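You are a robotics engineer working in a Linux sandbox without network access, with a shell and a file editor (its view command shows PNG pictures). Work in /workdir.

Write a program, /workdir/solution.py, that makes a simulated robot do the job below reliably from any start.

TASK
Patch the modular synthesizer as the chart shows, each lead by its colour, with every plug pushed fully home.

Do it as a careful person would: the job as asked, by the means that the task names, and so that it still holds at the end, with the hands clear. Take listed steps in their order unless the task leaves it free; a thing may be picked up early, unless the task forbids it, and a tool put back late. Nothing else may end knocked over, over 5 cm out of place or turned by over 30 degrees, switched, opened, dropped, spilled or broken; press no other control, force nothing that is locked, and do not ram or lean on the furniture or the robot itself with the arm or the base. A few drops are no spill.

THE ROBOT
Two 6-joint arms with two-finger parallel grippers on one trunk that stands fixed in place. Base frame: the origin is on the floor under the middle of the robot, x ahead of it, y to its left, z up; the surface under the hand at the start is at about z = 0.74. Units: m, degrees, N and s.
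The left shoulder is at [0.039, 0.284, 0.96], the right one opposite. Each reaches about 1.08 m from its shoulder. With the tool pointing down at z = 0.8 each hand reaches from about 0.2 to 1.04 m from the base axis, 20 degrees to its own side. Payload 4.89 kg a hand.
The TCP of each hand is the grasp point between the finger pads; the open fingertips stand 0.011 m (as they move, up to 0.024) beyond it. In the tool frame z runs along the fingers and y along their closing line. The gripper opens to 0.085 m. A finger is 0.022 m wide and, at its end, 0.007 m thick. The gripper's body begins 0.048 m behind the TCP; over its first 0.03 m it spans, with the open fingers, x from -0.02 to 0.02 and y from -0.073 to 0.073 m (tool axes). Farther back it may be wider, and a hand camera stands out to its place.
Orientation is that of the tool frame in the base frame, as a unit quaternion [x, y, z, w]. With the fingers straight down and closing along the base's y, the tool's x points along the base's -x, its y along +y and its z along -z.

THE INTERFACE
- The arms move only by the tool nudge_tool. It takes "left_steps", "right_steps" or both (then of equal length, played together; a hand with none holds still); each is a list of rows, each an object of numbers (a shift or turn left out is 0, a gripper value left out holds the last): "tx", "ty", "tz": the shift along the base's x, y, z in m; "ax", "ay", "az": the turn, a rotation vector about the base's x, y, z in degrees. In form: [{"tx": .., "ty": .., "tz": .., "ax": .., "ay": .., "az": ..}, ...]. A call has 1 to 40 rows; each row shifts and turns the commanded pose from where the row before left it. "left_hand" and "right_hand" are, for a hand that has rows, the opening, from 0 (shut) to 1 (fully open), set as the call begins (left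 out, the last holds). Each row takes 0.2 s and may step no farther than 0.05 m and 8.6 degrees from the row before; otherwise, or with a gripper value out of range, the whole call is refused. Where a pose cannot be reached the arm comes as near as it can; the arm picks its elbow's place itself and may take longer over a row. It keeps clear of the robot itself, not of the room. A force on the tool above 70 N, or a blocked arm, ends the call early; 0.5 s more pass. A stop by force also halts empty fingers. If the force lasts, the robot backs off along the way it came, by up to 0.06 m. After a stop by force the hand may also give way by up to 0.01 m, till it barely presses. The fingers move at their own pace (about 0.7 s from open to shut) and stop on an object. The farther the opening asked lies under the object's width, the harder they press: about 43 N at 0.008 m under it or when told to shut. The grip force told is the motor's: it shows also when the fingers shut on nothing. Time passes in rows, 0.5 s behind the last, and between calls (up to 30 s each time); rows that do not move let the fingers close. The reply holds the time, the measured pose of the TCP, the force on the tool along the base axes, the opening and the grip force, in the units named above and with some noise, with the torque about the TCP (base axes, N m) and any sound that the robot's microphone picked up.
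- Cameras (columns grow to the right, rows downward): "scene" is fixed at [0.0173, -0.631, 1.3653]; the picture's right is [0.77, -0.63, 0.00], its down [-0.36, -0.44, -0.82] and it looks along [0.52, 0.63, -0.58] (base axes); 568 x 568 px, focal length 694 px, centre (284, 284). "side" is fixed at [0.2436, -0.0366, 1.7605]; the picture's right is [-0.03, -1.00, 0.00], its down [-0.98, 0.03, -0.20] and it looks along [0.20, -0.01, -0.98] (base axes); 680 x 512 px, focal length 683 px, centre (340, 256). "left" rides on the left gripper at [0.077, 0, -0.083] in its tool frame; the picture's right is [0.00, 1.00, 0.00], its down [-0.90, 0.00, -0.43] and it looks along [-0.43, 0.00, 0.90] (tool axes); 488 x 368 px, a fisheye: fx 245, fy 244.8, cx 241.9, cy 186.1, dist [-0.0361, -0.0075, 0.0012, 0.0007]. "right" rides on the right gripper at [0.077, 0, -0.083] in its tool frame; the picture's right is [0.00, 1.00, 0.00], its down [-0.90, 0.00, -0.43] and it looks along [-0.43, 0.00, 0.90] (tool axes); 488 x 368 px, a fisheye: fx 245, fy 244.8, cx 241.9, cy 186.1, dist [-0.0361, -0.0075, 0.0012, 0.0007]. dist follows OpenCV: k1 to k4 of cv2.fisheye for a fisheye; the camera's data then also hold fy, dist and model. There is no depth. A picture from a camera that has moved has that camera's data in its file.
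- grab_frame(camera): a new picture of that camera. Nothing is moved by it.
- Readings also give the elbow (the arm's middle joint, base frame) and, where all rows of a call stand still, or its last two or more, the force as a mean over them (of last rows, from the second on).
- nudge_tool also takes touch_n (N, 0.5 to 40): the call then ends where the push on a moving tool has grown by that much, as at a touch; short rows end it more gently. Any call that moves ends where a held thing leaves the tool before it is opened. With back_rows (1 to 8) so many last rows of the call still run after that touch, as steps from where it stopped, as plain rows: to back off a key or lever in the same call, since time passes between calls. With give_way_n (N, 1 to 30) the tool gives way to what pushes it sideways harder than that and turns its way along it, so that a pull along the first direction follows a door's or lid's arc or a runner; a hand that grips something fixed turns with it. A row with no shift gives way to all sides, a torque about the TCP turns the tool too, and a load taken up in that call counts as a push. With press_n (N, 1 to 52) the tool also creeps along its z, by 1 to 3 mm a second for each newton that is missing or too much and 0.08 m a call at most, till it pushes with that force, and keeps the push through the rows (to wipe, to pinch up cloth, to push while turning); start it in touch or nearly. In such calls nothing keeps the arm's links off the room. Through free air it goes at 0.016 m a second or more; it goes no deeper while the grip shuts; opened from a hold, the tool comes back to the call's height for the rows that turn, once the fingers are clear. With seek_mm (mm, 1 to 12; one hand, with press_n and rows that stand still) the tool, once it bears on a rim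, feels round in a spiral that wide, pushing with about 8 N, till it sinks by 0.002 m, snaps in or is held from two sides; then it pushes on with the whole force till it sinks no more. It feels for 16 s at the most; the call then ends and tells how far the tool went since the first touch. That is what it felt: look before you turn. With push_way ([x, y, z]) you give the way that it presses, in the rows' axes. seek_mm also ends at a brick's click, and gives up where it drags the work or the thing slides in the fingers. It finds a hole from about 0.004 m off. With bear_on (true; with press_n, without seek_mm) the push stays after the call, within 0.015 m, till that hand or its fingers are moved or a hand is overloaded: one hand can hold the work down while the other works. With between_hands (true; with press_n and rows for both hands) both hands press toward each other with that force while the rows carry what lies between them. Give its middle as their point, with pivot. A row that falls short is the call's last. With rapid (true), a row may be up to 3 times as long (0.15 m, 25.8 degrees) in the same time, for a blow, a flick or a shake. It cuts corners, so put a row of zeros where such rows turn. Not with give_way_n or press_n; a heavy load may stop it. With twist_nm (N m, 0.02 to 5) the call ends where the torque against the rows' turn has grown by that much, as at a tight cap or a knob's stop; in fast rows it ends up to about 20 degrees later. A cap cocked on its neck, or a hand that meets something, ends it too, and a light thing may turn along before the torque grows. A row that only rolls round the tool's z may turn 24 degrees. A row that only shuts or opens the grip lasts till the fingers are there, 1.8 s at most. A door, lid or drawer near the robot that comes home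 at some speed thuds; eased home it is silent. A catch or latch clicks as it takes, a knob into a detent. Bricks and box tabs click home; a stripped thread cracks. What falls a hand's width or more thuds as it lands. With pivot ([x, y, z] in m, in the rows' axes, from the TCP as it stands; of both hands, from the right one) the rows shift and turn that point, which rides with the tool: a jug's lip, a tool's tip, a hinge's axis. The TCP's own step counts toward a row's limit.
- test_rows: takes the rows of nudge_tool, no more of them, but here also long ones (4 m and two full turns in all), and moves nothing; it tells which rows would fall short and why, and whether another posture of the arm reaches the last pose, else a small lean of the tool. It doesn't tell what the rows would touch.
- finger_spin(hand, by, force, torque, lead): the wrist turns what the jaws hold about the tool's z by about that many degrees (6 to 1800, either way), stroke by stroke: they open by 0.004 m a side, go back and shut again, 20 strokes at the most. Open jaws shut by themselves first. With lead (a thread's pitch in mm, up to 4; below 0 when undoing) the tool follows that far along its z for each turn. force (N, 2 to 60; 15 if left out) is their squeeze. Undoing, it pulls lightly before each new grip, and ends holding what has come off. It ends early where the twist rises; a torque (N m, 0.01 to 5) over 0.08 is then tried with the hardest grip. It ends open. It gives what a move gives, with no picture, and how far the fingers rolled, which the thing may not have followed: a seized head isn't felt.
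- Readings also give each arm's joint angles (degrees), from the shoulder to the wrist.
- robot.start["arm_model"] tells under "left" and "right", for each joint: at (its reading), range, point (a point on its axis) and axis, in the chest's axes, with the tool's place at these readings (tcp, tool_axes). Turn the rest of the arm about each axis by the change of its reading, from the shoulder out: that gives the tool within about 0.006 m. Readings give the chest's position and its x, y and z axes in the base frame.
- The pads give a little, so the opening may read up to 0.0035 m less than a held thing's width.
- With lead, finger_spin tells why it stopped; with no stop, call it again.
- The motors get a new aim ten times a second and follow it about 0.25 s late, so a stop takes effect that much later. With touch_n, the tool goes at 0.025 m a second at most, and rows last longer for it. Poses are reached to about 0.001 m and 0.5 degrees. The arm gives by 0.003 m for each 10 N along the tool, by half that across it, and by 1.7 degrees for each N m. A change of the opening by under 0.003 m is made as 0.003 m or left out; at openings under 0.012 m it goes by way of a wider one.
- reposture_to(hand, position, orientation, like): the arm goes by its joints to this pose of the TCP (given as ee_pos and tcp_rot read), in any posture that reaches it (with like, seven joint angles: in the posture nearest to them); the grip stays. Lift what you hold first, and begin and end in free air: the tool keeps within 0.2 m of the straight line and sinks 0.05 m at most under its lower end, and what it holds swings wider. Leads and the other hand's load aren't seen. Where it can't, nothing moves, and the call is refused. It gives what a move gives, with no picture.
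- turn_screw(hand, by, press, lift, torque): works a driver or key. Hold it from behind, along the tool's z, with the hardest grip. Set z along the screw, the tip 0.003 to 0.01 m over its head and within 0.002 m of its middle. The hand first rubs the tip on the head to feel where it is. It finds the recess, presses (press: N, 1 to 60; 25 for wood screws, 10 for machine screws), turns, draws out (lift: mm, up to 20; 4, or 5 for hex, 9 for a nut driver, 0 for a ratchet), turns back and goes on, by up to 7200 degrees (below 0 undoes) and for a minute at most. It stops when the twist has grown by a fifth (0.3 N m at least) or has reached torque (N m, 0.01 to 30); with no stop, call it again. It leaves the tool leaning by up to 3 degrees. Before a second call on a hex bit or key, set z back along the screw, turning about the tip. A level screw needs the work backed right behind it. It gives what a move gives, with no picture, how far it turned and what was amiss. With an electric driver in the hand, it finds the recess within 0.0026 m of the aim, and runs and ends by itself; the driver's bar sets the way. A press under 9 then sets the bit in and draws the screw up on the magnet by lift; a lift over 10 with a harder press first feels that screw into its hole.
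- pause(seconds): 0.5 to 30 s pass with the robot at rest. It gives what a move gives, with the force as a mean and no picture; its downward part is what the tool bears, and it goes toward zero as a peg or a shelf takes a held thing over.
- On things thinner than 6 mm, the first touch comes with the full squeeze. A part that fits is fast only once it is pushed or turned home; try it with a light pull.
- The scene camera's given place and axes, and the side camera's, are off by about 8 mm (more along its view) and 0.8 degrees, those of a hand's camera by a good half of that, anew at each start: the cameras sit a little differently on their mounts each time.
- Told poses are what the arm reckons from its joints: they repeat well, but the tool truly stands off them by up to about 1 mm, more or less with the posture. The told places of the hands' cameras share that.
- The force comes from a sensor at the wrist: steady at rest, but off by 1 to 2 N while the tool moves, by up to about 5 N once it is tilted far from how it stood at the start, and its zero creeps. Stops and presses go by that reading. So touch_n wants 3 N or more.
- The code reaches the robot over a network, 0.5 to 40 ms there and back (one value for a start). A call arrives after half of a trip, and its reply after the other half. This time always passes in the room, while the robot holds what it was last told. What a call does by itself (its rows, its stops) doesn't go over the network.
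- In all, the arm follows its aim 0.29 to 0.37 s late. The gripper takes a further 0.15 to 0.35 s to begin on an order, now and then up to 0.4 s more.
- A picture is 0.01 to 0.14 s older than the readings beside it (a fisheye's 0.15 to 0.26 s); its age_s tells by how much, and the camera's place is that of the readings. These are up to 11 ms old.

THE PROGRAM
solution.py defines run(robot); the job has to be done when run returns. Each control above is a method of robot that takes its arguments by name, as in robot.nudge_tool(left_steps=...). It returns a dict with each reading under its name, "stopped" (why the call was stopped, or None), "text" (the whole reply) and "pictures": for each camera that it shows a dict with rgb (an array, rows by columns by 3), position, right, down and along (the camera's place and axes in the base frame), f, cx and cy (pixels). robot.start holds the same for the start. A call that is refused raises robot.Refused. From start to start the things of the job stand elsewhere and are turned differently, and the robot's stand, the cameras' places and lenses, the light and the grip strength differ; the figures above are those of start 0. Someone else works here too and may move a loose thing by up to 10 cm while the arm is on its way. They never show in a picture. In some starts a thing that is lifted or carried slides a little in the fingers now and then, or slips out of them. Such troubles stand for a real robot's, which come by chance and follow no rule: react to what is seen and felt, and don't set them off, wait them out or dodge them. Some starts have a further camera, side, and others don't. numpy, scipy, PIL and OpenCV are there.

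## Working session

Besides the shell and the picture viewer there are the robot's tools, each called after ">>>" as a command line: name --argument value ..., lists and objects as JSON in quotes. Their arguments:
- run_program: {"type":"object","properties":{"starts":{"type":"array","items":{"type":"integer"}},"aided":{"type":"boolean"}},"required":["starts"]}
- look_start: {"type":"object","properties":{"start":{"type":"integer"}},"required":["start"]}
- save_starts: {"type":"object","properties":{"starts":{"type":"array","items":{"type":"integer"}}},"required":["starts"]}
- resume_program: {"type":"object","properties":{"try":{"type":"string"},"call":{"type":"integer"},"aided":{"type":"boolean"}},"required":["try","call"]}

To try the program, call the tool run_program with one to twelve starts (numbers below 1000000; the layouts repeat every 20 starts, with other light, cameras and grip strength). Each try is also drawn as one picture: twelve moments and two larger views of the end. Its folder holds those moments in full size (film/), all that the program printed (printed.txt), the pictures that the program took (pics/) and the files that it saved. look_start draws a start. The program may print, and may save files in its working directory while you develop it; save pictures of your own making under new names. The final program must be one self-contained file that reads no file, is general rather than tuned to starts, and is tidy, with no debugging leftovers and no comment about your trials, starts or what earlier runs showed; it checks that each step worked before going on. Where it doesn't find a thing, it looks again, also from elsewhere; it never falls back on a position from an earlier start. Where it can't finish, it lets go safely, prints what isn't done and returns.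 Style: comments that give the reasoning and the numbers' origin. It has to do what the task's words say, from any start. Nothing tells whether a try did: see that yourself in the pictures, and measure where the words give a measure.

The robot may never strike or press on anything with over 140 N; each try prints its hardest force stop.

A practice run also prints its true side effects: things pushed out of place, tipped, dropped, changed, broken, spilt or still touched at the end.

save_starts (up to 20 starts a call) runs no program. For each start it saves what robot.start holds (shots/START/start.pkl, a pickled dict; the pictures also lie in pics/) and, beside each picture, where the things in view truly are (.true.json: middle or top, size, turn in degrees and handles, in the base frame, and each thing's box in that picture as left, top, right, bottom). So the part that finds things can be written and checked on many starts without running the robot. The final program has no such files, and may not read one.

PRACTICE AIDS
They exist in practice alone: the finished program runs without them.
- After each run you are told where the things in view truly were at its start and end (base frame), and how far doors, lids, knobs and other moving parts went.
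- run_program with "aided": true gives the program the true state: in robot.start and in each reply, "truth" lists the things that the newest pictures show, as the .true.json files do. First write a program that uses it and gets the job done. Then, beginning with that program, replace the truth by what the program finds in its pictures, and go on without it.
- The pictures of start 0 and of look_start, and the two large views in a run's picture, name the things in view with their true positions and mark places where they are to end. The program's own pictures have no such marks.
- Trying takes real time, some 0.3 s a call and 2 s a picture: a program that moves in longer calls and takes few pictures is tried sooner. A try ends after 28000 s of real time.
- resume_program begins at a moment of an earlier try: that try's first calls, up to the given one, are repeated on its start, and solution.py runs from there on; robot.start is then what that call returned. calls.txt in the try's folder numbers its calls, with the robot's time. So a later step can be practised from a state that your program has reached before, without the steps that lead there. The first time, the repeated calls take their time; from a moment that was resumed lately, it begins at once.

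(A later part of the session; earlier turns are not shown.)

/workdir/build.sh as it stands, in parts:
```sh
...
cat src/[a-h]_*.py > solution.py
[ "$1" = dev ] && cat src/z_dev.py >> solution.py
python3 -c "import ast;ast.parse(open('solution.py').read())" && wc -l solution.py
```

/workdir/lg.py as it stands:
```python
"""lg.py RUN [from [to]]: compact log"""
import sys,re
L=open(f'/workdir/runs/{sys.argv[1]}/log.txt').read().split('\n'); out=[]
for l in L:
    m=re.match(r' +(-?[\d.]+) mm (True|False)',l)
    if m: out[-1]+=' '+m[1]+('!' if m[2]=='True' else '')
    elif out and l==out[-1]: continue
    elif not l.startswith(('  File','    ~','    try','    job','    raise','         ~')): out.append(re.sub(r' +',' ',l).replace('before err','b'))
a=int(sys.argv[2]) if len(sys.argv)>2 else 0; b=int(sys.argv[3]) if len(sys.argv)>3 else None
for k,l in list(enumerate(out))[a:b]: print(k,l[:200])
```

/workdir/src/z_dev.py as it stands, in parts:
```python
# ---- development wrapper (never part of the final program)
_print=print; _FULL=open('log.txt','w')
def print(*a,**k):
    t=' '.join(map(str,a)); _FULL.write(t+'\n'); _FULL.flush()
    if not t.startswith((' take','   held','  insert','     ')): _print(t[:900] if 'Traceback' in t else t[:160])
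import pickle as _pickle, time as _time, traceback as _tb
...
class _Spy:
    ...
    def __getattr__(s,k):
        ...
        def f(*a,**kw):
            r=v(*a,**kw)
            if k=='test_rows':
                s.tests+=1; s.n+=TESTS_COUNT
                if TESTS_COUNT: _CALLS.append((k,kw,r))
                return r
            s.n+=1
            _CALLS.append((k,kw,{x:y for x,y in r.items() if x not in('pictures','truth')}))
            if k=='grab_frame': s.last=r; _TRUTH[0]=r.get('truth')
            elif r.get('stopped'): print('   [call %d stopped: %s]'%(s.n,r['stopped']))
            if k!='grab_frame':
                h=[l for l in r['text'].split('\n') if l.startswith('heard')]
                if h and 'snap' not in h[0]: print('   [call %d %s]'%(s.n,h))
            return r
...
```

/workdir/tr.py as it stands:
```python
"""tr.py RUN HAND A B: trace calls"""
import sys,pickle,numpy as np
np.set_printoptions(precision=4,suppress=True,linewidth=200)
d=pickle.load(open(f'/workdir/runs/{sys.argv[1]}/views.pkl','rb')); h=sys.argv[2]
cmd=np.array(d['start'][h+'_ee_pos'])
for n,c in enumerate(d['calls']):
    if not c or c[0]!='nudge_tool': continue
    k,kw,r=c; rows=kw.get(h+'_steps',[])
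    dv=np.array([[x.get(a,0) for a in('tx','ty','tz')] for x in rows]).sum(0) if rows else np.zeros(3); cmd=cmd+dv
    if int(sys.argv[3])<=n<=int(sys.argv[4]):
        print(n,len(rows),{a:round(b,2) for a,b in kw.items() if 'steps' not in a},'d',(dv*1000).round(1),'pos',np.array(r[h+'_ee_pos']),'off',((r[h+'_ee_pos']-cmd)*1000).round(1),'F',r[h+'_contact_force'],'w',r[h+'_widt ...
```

>>> run_program --starts '[3,6]' --aided true

```text
start 3: the program ran to its end; ended at 1030 s after 633 calls; force stops 0; side effects: none; picture: runs/028_start3/film.png
truly, at the start (base frame, m): yellow lead middle [0.496, 0.279, 0.743]; yellow plug middle [0.399, 0.307, 0.746], turned -95.0 degrees; yellow plug middle [0.395, 0.267, 0.746], turned -95.0 degrees; green lead middle [0.524, -0.266, 0.743]; green plug middle [0.426, -0.239, 0.746], turned -94.0 degrees; green plug middle [0.423, -0.279, 0.746], turned -94.0 degrees; red lead middle [0.362, 0.22, 0.743]; red plug middle [0.26, 0.225, 0.746], turned -81.0 degrees; red plug middle [0.266, 0.185, 0.746], turned -81.0 degrees; blue lead middle [0.368, -0.13, 0.743]; blue plug middle [0.269, -0.106, 0.746], turned -92.0 degrees; blue plug middle [0.268, -0.146, 0.746], turned -92.0 degrees; orange lead middle [0.333, 0.011, 0.743]; orange plug middle [0.349, 0.112, 0.746], turned -177.0 degrees; orange plug middle [0.309, 0.11, 0.746], turned -177.0 degrees; polish bottle middle [0.545, 0.425, 0.795], turned -75.0 degrees
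truly, at the end (base frame, m): yellow lead middle [0.443, 0.073, 0.877]; yellow plug middle [0.397, -0.005, 0.808], turned 114.0 degrees; yellow plug middle [0.4, 0.144, 0.803], turned -103.0 degrees; green lead middle [0.463, 0.067, 0.86]; green plug middle [0.44, 0.141, 0.803], turned 165.0 degrees; green plug middle [0.39, 0.033, 0.802], turned -70.0 degrees; red lead middle [0.483, 0.017, 0.855]; red plug middle [0.425, -0.027, 0.803], turned 48.0 degrees; red plug middle [0.435, 0.085, 0.803], turned -116.0 degrees; blue lead middle [0.462, -0.048, 0.855]; blue plug middle [0.419, -0.082, 0.803], turned -155.0 degrees; blue plug middle [0.43, 0.029, 0.803], turned 162.0 degrees; orange lead middle [0.392, -0.058, 0.896]; orange plug middle [0.38, -0.079, 0.803], turned 26.0 degrees; orange plug middle [0.385, -0.023, 0.803], turned -112.0 degrees; modular synthesizer middle [0.435, 0.029, 0.772], turned -95.0 degrees
   [call 198 stopped: stopped in row 5 (right hand): the force on the tool changed by as much as was asked; the commanded pose now lies on the row's line, as fa
   [call 201 stopped: stopped in row 1 (right hand): the force on the tool changed by as much as was asked; the commanded pose now lies on the row's line, as fa
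   [call 204 stopped: stopped in row 1 (right hand): the force on the tool changed by as much as was asked; the commanded pose now lies on the row's line, as fa
   [call 209 stopped: stopped in row 10 (left hand): the force on the tool changed by as much as was asked; the commanded pose now lies on the row's line, as fa
   HOLD c210 [-0.48  4.31 13.23]
   [call 212 stopped: stopped in row 9 (right hand): the held thing left the tool; the commanded pose is now the measured one]
blue lead: the plug slipped out of the right hand
   [c220 short [] left goal [0.47 0.64 1.13] z [-0.    0.09 -1.  ] off [-1.  1.  6.] 0.5 deg J [ -43.   -8.    0.   99.   95.   93. -133.] ]
blue lead: the left hand fell short (out of reach)
   MOVED v47 [-2.4  0.2 -1.2]
   [call 261 stopped: stopped in row 2 (right hand): the force on the tool changed by as much as was asked; the commanded pose now lies on the row's line, as fa
   [call 266 stopped: stopped in row 10 (left hand): the force on the tool changed by as much as was asked; the commanded pose now lies on the row's line, as fa
   HOLD c267 [ 0.32  3.13 15.47]
   MOVED v61 [-6.3  3.4 -3. ]
   [c611 short ["left hand out of reach, approached as far as the arm can: row 3 (row 3: the arm would meet the robot's body; short by 0.01 m and 0.0 degrees)"]
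yellow lead: the left hand fell short (out of reach)
yellow lead: no free way for the left hand
yellow lead: no free way for the left hand
yellow lead: no free way for the left hand
yellow lead: no free way for the left hand
yellow lead: no free way for the left hand
yellow lead: no free way for the left hand
yellow lead: no free way for the left hand
no free way for the left hand
no free way for the left hand
no free way for the left hand
no free way for the left hand
no free way for the left hand
no free way for the left hand
stopped: no free way for the left hand
Not done: these leads are not in: yellow.
synth moved [-8.  4. -4.]
seated 9 pecks 9 takes 12
calls 633 cpu 120

start 6: the program ran to its end; ended at 2318 s after 1477 calls; force stops 0; side effects: none; picture: runs/028_start6/film.png
truly, at the start (base frame, m): yellow lead middle [0.476, 0.23, 0.743]; yellow plug middle [0.378, 0.258, 0.746], turned -95.0 degrees; yellow plug middle [0.375, 0.218, 0.746], turned -95.0 degrees; green lead middle [0.435, -0.161, 0.746]; green plug middle [0.361, -0.088, 0.746], turned -111.0 degrees; green plug middle [0.347, -0.125, 0.746], turned -110.0 degrees; red lead middle [0.599, 0.317, 0.743]; red plug middle [0.523, 0.385, 0.746], turned -120.0 degrees; red plug middle [0.503, 0.351, 0.746], turned -120.0 degrees; blue lead middle [0.525, -0.099, 0.743]; blue plug middle [0.426, -0.121, 0.746], turned -66.0 degrees; blue plug middle [0.442, -0.158, 0.746], turned -66.0 degrees; orange lead middle [0.37, 0.051, 0.743]; orange plug middle [0.425, 0.136, 0.746], turned 158.0 degrees; orange plug middle [0.388, 0.151, 0.746], turned 158.0 degrees; cleaner bottle middle [0.56, 0.47, 0.789], turned -75.0 degrees
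truly, at the end (base frame, m): yellow lead middle [0.501, 0.1, 0.838]; yellow plug middle [0.442, 0.134, 0.803], turned 171.0 degrees; yellow plug middle [0.457, 0.08, 0.803], turned -32.0 degrees; green lead middle [0.341, 0.02, 0.751]; green plug middle [0.322, -0.025, 0.746], turned -142.0 degrees; green plug middle [0.389, 0.017, 0.749], turned 65.0 degrees; red lead middle [0.545, 0.037, 0.882]; red plug middle [0.524, -0.018, 0.803], turned 62.0 degrees; red plug middle [0.495, 0.09, 0.803], turned -101.0 degrees; blue lead middle [0.542, -0.004, 0.883]; blue plug middle [0.539, -0.072, 0.803], turned 15.0 degrees; blue plug middle [0.51, 0.036, 0.803], turned 101.0 degrees; orange lead middle [0.544, -0.049, 0.867]; orange plug middle [0.485, -0.028, 0.803], turned -96.0 degrees; orange plug middle [0.5, -0.083, 0.803], turned -17.0 degrees; modular synthesizer middle [0.515, 0.037, 0.772], turned -75.0 degrees
 line, as 
   [call 1207 stopped: stopped in row 10 (left hand): the force on the tool changed by as much as was asked; the commanded pose now lies on the row's line, as f
   HOLD c1208 [-2.25  4.96 14.17]
   [call 1210 stopped: stopped in row 2 (right hand): the force on the tool changed by as much as was asked; the commanded pose now lies on the row's line, as f
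   [call 1213 ['heard: pop']]
   [c1216 short [] left goal [0.4  0.42 1.1 ] z [-0.  0. -1.] off [-1. -1.  5.] 0.6 deg J [-23. -26.   0. 115.  90.  90. -23.] ]
green lead: the left hand fell short (out of reach)
green lead: the right hand missed the green plug
green lead: the right hand missed the green plug
green lead: the right hand missed the green plug
green lead: the right hand missed the green plug
green lead: the right hand missed the green plug
green lead: the right hand missed the green plug
green lead: the right hand missed the green plug
no free way for the left hand
blue lead: no free way for the left hand
blue lead: no free way for the left hand
blue lead: no free way for the left hand
blue lead: no free way for the left hand
blue lead: no free way for the left hand
blue lead: no free way for the left hand
blue lead: no free way for the left hand
blue lead: no free way for the left hand
green lead: no free way for the left hand
green lead: no free way for the left hand
green lead: no free way for the left hand
green lead: no free way for the left hand
green lead: no free way for the left hand
green lead: no free way for the left hand
green lead: no free way for the left hand
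green lead: no free way for the left hand
no free way for the left hand
blue lead: no free way for the left hand
blue lead: no free way for the left hand
blue lead: no free way for the left hand
blue lead: no free way for the left hand
blue lead: no free way for the left hand
blue lead: no free way for the left hand
blue lead: no free way for the left hand
blue lead: no free way for the left hand
green lead: no free way for the left hand
green lead: no free way for the left hand
green lead: no free way for the left hand
green lead: no free way for the left hand
green lead: no free way for the left hand
green lead: no free way for the left hand
green lead: no free way for the left hand
green lead: no free way for the left hand
no free way for the left hand
stopped: no free way for the left hand
Not done: these leads are not in: green, blue.
synth moved [-39. -19.  16.]
seated 7 pecks 22 takes 27
calls 1477 cpu 256
```

```bash
cd /workdir; python3 - <<'EOF'
def sub(f,a,b):
    s=open(f).read(); assert s.count(a)==1,(f,a,s.count(a)); open(f,'w').write(s.replace(a,b))
Z='src/z_dev.py'
sub(Z,"    if not t.startswith((' take','   held','  insert','     ')): _print(t[:900] if 'Traceback' in t else t[:160])","    if not t.startswith((' take','   held','  insert','     ')) and 'as was asked' not in t and t not in _SAID[-4:]: _SAID.append(t); _print(t[:900] if 'Traceback' in t else t[:130])")
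sub(Z,"_print=print;","_SAID=[]; _print=print;")
sub(Z,"(s.n,r['stopped']))","(s.n,r['stopped'].split(';')[0].replace('stopped in ','').replace('the force on the tool changed by as much','touch')))")
sub('tr.py',"r['stopped'] or ''","(r['stopped'] or '')[11:60]")
sub('tr.py',"""'off',((r[h+'_ee_pos']-cmd)*1000).round(1),""","")
EOF
python3 tr.py 028_start3 right 195 214 | cut -c1-190; python3 tr.py 028_start3 left 208 222 | cut -c1-190;  python3 tr.py 028_start3 right 259 275 | cut -c1-190; python3 tr.py 028_start3 left 603 613 | cut -c1-190; python3 lg.py 028_start6 | grep -v 'no free way' | cut -c1-150 | sed 's/stopped: stopped in//; s/the force on.*//' | head -70
```

```text
196 0 {} d [0. 0. 0.] pos [ 0.2844 -0.1502  0.796 ] F [-0.4, 1.9, -2.3] w 0.012  
198 21 {'touch_n': 3} d [  0.    0.  364.3] pos [ 0.285  -0.1508  0.8702] F [0.1, 1.3, -2.1] w 0.012 row 5 (right hand): the force on the tool changed 
199 3 {} d [0. 0. 0.] pos [ 0.2852 -0.1508  0.87  ] F [0.2, 1.1, -2.2] w 0.012  
201 17 {'touch_n': 3} d [  0.    0.  289.8] pos [ 0.2855 -0.1505  0.877 ] F [0.8, 1.0, -2.0] w 0.012 row 1 (right hand): the force on the tool changed 
202 3 {} d [0. 0. 0.] pos [ 0.285  -0.1508  0.8768] F [0.9, 1.1, -1.8] w 0.012  
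204 17 {'touch_n': 3} d [  0.   0. 283.] pos [ 0.2858 -0.1507  0.8816] F [1.3, 1.7, -2.0] w 0.012 row 1 (right hand): the force on the tool changed 
205 3 {} d [0. 0. 0.] pos [ 0.2846 -0.1501  0.8813] F [1.5, 1.7, -2.0] w 0.012  
206 0 {'left_hand': 0.0} d [0. 0. 0.] pos [ 0.2846 -0.1501  0.8813] F [1.9, 1.9, -2.1] w 0.012  
208 0 {} d [0. 0. 0.] pos [ 0.2847 -0.1501  0.8813] F [1.1, 1.7, -2.7] w 0.012  
209 0 {'touch_n': 8} d [0. 0. 0.] pos [ 0.2847 -0.1501  0.8813] F [1.3, 1.6, -2.9] w 0.012 row 10 (left hand): the force on the tool changed 
210 0 {} d [0. 0. 0.] pos [ 0.2847 -0.15    0.8811] F [0.9, 1.6, -2.8] w 0.012  
212 16 {'touch_n': 12} d [  0.    0.  278.4] pos [ 0.2841 -0.1508  1.0449] F [-0.1, 0.7, -0.6] w 0.0 row 9 (right hand): the held thing left the tool; 
214 0 {} d [0. 0. 0.] pos [ 0.2841 -0.1507  1.0449] F [-0.1, 1.2, -0.4] w 0.0  
208 20 {} d [ -22.7 -362.2 -271.9] pos [0.3771 0.0578 0.8281] F [0.5, 3.5, -1.9] w 0.0  
209 11 {'touch_n': 8} d [  0.   0. -16.] pos [0.3767 0.0582 0.8169] F [-0.4, 3.2, -1.2] w 0.0 row 10 (left hand): the force on the tool changed 
210 6 {} d [ 0.   0.  -6.5] pos [0.3764 0.0582 0.8165] F [-0.7, 4.4, 12.9] w 0.0  
212 0 {'touch_n': 12} d [0. 0. 0.] pos [0.3751 0.0591 0.8167] F [-0.9, 3.6, -0.7] w 0.0 row 9 (right hand): the held thing left the tool; 
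214 13 {} d [ 0.  0. 40.] pos [0.3751 0.0594 0.8561] F [0.2, 3.0, -2.8] w 0.0  
215 6 {'left_hand': 0.53} d [0. 0. 0.] pos [0.3751 0.0594 0.8561] F [0.4, 3.5, -2.9] w 0.0456  
216 7 {} d [-46.4  17.9  49.3] pos [0.3292 0.0774 0.9052] F [0.5, 3.4, -2.5] w 0.0456  
217 0 {'right_hand': 0.53} d [0. 0. 0.] pos [0.3293 0.0773 0.9052] F [0.3, 3.4, -2.9] w 0.0456  
218 0 {} d [0. 0. 0.] pos [0.3294 0.0773 0.9052] F [0.4, 3.3, -2.6] w 0.0456  
220 24 {'left_hand': 1.0} d [139.7 563.9 230.3] pos [0.4688 0.6412 1.1356] F [-0.1, -0.1, -0.4] w 0.0851  
222 6 {'left_hand': 1.0} d [-98.8 -81.2 -25.6] pos [0.3697 0.5602 1.1095] F [-0.3, 0.3, -0.6] w 0.0851  
259 0 {} d [0. 0. 0.] pos [ 0.3346 -0.0612  0.7957] F [1.0, -3.3, -3.2] w 0.012  
261 21 {'touch_n': 3} d [  0.    0.  362.6] pos [ 0.3346 -0.0604  0.8127] F [-0.6, -1.2, 0.5] w 0.012 row 2 (right hand): the force on the tool changed 
262 3 {} d [0. 0. 0.] pos [ 0.3345 -0.0597  0.8122] F [-0.1, -1.4, 0.0] w 0.012  
263 0 {'left_hand': 0.0} d [0. 0. 0.] pos [ 0.3345 -0.0597  0.8122] F [-0.1, -1.5, 0.4] w 0.012  
265 0 {} d [0. 0. 0.] pos [ 0.3345 -0.0598  0.8122] F [0.2, -1.2, 0.1] w 0.0116  
266 0 {'touch_n': 8} d [0. 0. 0.] pos [ 0.3344 -0.0598  0.8119] F [0.1, -0.9, 0.2] w 0.0116 row 10 (left hand): the force on the tool changed 
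267 0 {} d [0. 0. 0.] pos [ 0.3342 -0.0598  0.812 ] F [-0.1, -1.1, -0.2] w 0.0116  
269 20 {'touch_n': 12} d [  0.    0.  347.3] pos [ 0.334  -0.0594  1.1598] F [-0.5, -0.6, 0.4] w 0.012  
270 0 {} d [0. 0. 0.] pos [ 0.3342 -0.0594  1.1597] F [-0.4, -0.7, 0.7] w 0.012  
272 0 {} d [0. 0. 0.] pos [ 0.3345 -0.0596  1.1595] F [-0.2, -0.8, 0.5] w 0.012  
274 14 {} d [15.4 30.4 60. ] pos [ 0.35   -0.0292  1.2194] F [-0.9, -0.7, 1.4] w 0.0116  
603 0 {'right_hand': 0.53} d [0. 0. 0.] pos [0.3503 0.0296 1.2207] F [0.1, 1.8, -0.5] w 0.012  
605 0 {'touch_n': 8} d [0. 0. 0.] pos [0.3501 0.0295 1.2207] F [0.2, 1.9, -0.4] w 0.012  
606 0 {'right_hand': 0.0} d [0. 0. 0.] pos [0.3501 0.0295 1.2207] F [0.0, 2.1, -0.2] w 0.012  
608 13 {} d [  32.6  123.4 -275.8] pos [0.3827 0.1528 0.9448] F [-0.3, 3.2, -2.0] w 0.012  
611 8 {} d [ -0.6   0.4 -94.4] pos [0.3819 0.1533 0.9111] F [-0.1, 3.3, -1.9] w 0.012  
613 5 {} d [-1.6 -4.5 32.7] pos [0.38   0.1492 0.9434] F [-0.2, 4.2, -4.0] w 0.012  
0  take c89 v27 red left [0.494 0.356 0.746] 0.99 err [-0.2 -0.5 0. ] tilt 90/90 cost -0.90 slant 45 skew 0
1  take c109 v30 red right [ 0.435 -0.01 0.939] 0.98 err [ 0.1 1.1 -0.3] tilt 5/3 cost -1.26 slant 45 skew 0
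2  held v31 l [ 7.4 0. 33.3] slant 47 lat 1 s 0.68 err [-1.3 0.3 0. ] tilt 2/1
3  held v31 r [12.1 0.3 28.2] slant 48 lat -0 s 0.56 err [-0.8 0.4 -1.1] tilt 3/3
4  insert c118 left (1, 'rear') yaw -21 0.8
5  held v33 l [ 7. -0. 34.] slant 46 lat -1 s 0.65 err [-0.5 -0.5 0. ] tilt 1/0
6  held v33 r [10.9 -0.2 28.7] slant 46 lat -1 s 0.61 err [-0.5 -0.3 -0.7] tilt 2/3
7  insert c128 left (1, 'rear') yaw -21 13.2!
8  held v35 r [12.1 -0.2 28.4] slant 48 lat -0 s 0.57 err [-0.5 0.1 -0.3] tilt 2/1
9  insert c149 right (3, 'rear') yaw 19 13.7!
10 blue lead: found no blue plug to take
11  take c230 v55 blue right [ 0.417 -0.125 0.746] 0.99 err [0.7 0.2 0. ] tilt 90/91 cost 1.47 slant 135 skew 10
12  [call 241  row 2 (right hand): 
13  [call 246  row 10 (left hand): 
14  HOLD c247 [-1.76 2.06 14.98]
15  [call 249  row 4 (right hand): 
16  [c255 short [] left goal [0.4 0.42 1.1 ] z [-0. 0. -1.] off [-2. 0. 6.] 0.5 deg J [-24. -26. 0. 115. 90. 90. -24.] ]
17 blue lead: the left hand fell short (out of reach)
18  take c269 v58 blue left [0.434 0.024 0.88 ] 0.90 err [ 0.2 -2.3 1.8] tilt 3/2 cost -1.26 slant 45 skew 0
19  [call 279 ['heard: thud']]
20  take c292 v61 blue right [ 0.398 -0.024 0.965] 0.91 err [ 0.1 0.5 -0.9] tilt 20/18 cost -1.26 slant 45 skew 0
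21  MOVED v62 [-2.5 -0.8 -1.3]
22  held v62 l [13.6 -0.7 30.4] slant 46 lat -0 s 0.54 err [ 0. -0.6 -0.1] tilt 1/3
23  held v62 r [10.5 -0. 30.1] slant 44 lat 0 s 0.53 err [-1.5 -0.4 -0.4] tilt 1/1
24  insert c302 left (2, 'rear') yaw -21 13.7!
25  held v64 r [10.4 -0.1 30.5] slant 44 lat -0 s 0.54 err [-0.9 -0.1 -0.6] tilt 0/0
26  insert c323 right (4, 'rear') yaw 18 13.8!
27  take c371 v75 green right [ 0.382 -0.096 0.746] 0.91 err [ 0.5 -0.4 0. ] tilt 90/90 cost -0.70 slant 53 skew 0
28  take c400 v80 green left [0.445 0.013 0.951] 0.64 err [-1.3 0. 2.3] tilt 36/38 cost -1.26 slant 45 skew 0
29  held v81 r [ 9.1 -0. 31.9] slant 54 lat -1 s 0.60 err [-1. 0.4 -1. ] tilt 9/10
30  held v81 l [11.4 -0.3 30.7] slant 51 lat -1 s 0.49 err [-0.8 -0.6 0.3] tilt 6/5
31  insert c410 left (0, 'rear') yaw -22 13.3!
32  held v83 r [ 8.8 1.1 31. ] slant 55 lat -3 s 0.54 err [-1.6 0.2 -0.6] tilt 3/1
33  insert c430 right (2, 'front') yaw 18 13.5!
34  take c475 v93 orange left [0.429 0.145 0.746] 0.98 err [-0.3 -0.8 0. ] tilt 90/90 cost -0.90 slant 45 skew 0
35  take c495 v96 orange right [ 0.404 -0.027 0.948] 0.98 err [0.6 0.3 1.2] tilt 3/4 cost -1.26 slant 45 skew 0
36  held v97 l [ 7.3 -0.4 34.9] slant 46 lat 0 s 0.62 err [ 0.1 -0.3 -0.1] tilt 1/1
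37  held v97 r [12.4 -0.2 31.1] slant 47 lat -1 s 0.65 err [-0.7 -0. -0.6] tilt 2/1
38  insert c504 left (3, 'front') yaw -22 13.8!
39  held v99 r [12.6 -0.1 30.6] slant 47 lat -0 s 0.64 err [-1.4 -0.2 -0.5] tilt 0/1
40  insert c525 right (4, 'front') yaw 18 14.0!
41  take c573 v110 yellow left [0.368 0.258 0.746] 0.99 err [ 0.2 -0.6 0. ] tilt 90/90 cost -0.90 slant 45 skew 0
42  [call 583  row 8 (left hand): 
43  [call 586  row 2 (left hand): 
44  [call 591  row 10 (right hand): 
45  HOLD c592 [ 0.82 0.43 13.4 ]
46  take c607 v113 yellow right [ 0.429 -0.026 0.938] 0.98 err [ 0.8 0.2 -0.3] tilt 14/11 cost -1.25 slant 45 skew 0
47  held v114 l [10.4 -0.8 24.2] slant 83 lat 0 s 0.58 err [-0.7 -1.2 1.1] tilt 38/37
48  held v114 r [11.6 0.3 29.9] slant 46 lat -1 s 0.59 err [ 0.2 0.4 -0.8] tilt 1/4
49  take c634 v118 yellow left [0.377 0.017 0.971] 0.98 err [-1.7 0.4 2.7] tilt 31/30 cost -0.95 slant 45 skew 0
50  held v119 r [12.6 -0.2 28.5] slant 48 lat -0 s 0.62 err [-0.7 -0.1 -0.5] tilt 3/4
51  held v119 l [11.6 -0.4 32.5] slant 46 lat 1 s 0.60 err [-0.9 -0.3 0.5] tilt 1/0
52  insert c643 left (0, 'front') yaw -22 13.4!
53  held v121 r [12.2 -0.2 28.8] slant 48 lat 0 s 0.60 err [-0.5 0.3 -0.8] tilt 0/1
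54  insert c663 right (1, 'front') yaw 18 14.0!
55  proud red -0.0005
56  proud red 0.002
57  proud blue None
58  PROUD blue None v129
59  proud blue 0.0005
60  proud green None
61  PROUD green None v129
62  proud green 0.0024999999999999996
63  proud orange 0.0005
64  proud orange 0.0005
65  proud yellow 0.001
66  proud yellow 0.0005
68  [call 737 ['heard: pop']]
69  [call 741  row 14 (right hand): 
70  [call 746  row 10 (left hand): 
```

```bash
cd /workdir; ls; wc -l src/*.py; cat build.sh
```

```text
build.sh
dev.py
e1.py
e2.py
e3.py
e4.py
e5.py
e6.py
e7.py
explib.py
lay.py
lg.py
lib0.py
mont.py
pics
resume.py
runs
shots
solution.py
src
src_v1
src_v2
start0
sy.py
t1.py
t2.py
t3.py
t4.py
t5.py
t6.py
t7.py
t8.py
t9.py
tr.py
v
x1.py
  172 src/a_base.py
  113 src/b_view.py
  210 src/c_boards.py
  169 src/d_plugs.py
   32 src/dev_hands.py
   98 src/e_room.py
  202 src/f_hands.py
  128 src/g_grasps.py
  497 src/h_job.py
   18 src/x_exp.py
  102 src/z_dev.py
 1741 total
#!/bin/sh
# build.sh [dev]: concatenate src into solution.py
cd /workdir
cat src/[a-h]_*.py > solution.py
[ "$1" = dev ] && cat src/z_dev.py >> solution.py
python3 -c "import ast;ast.parse(open('solution.py').read())" && wc -l solution.py
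```

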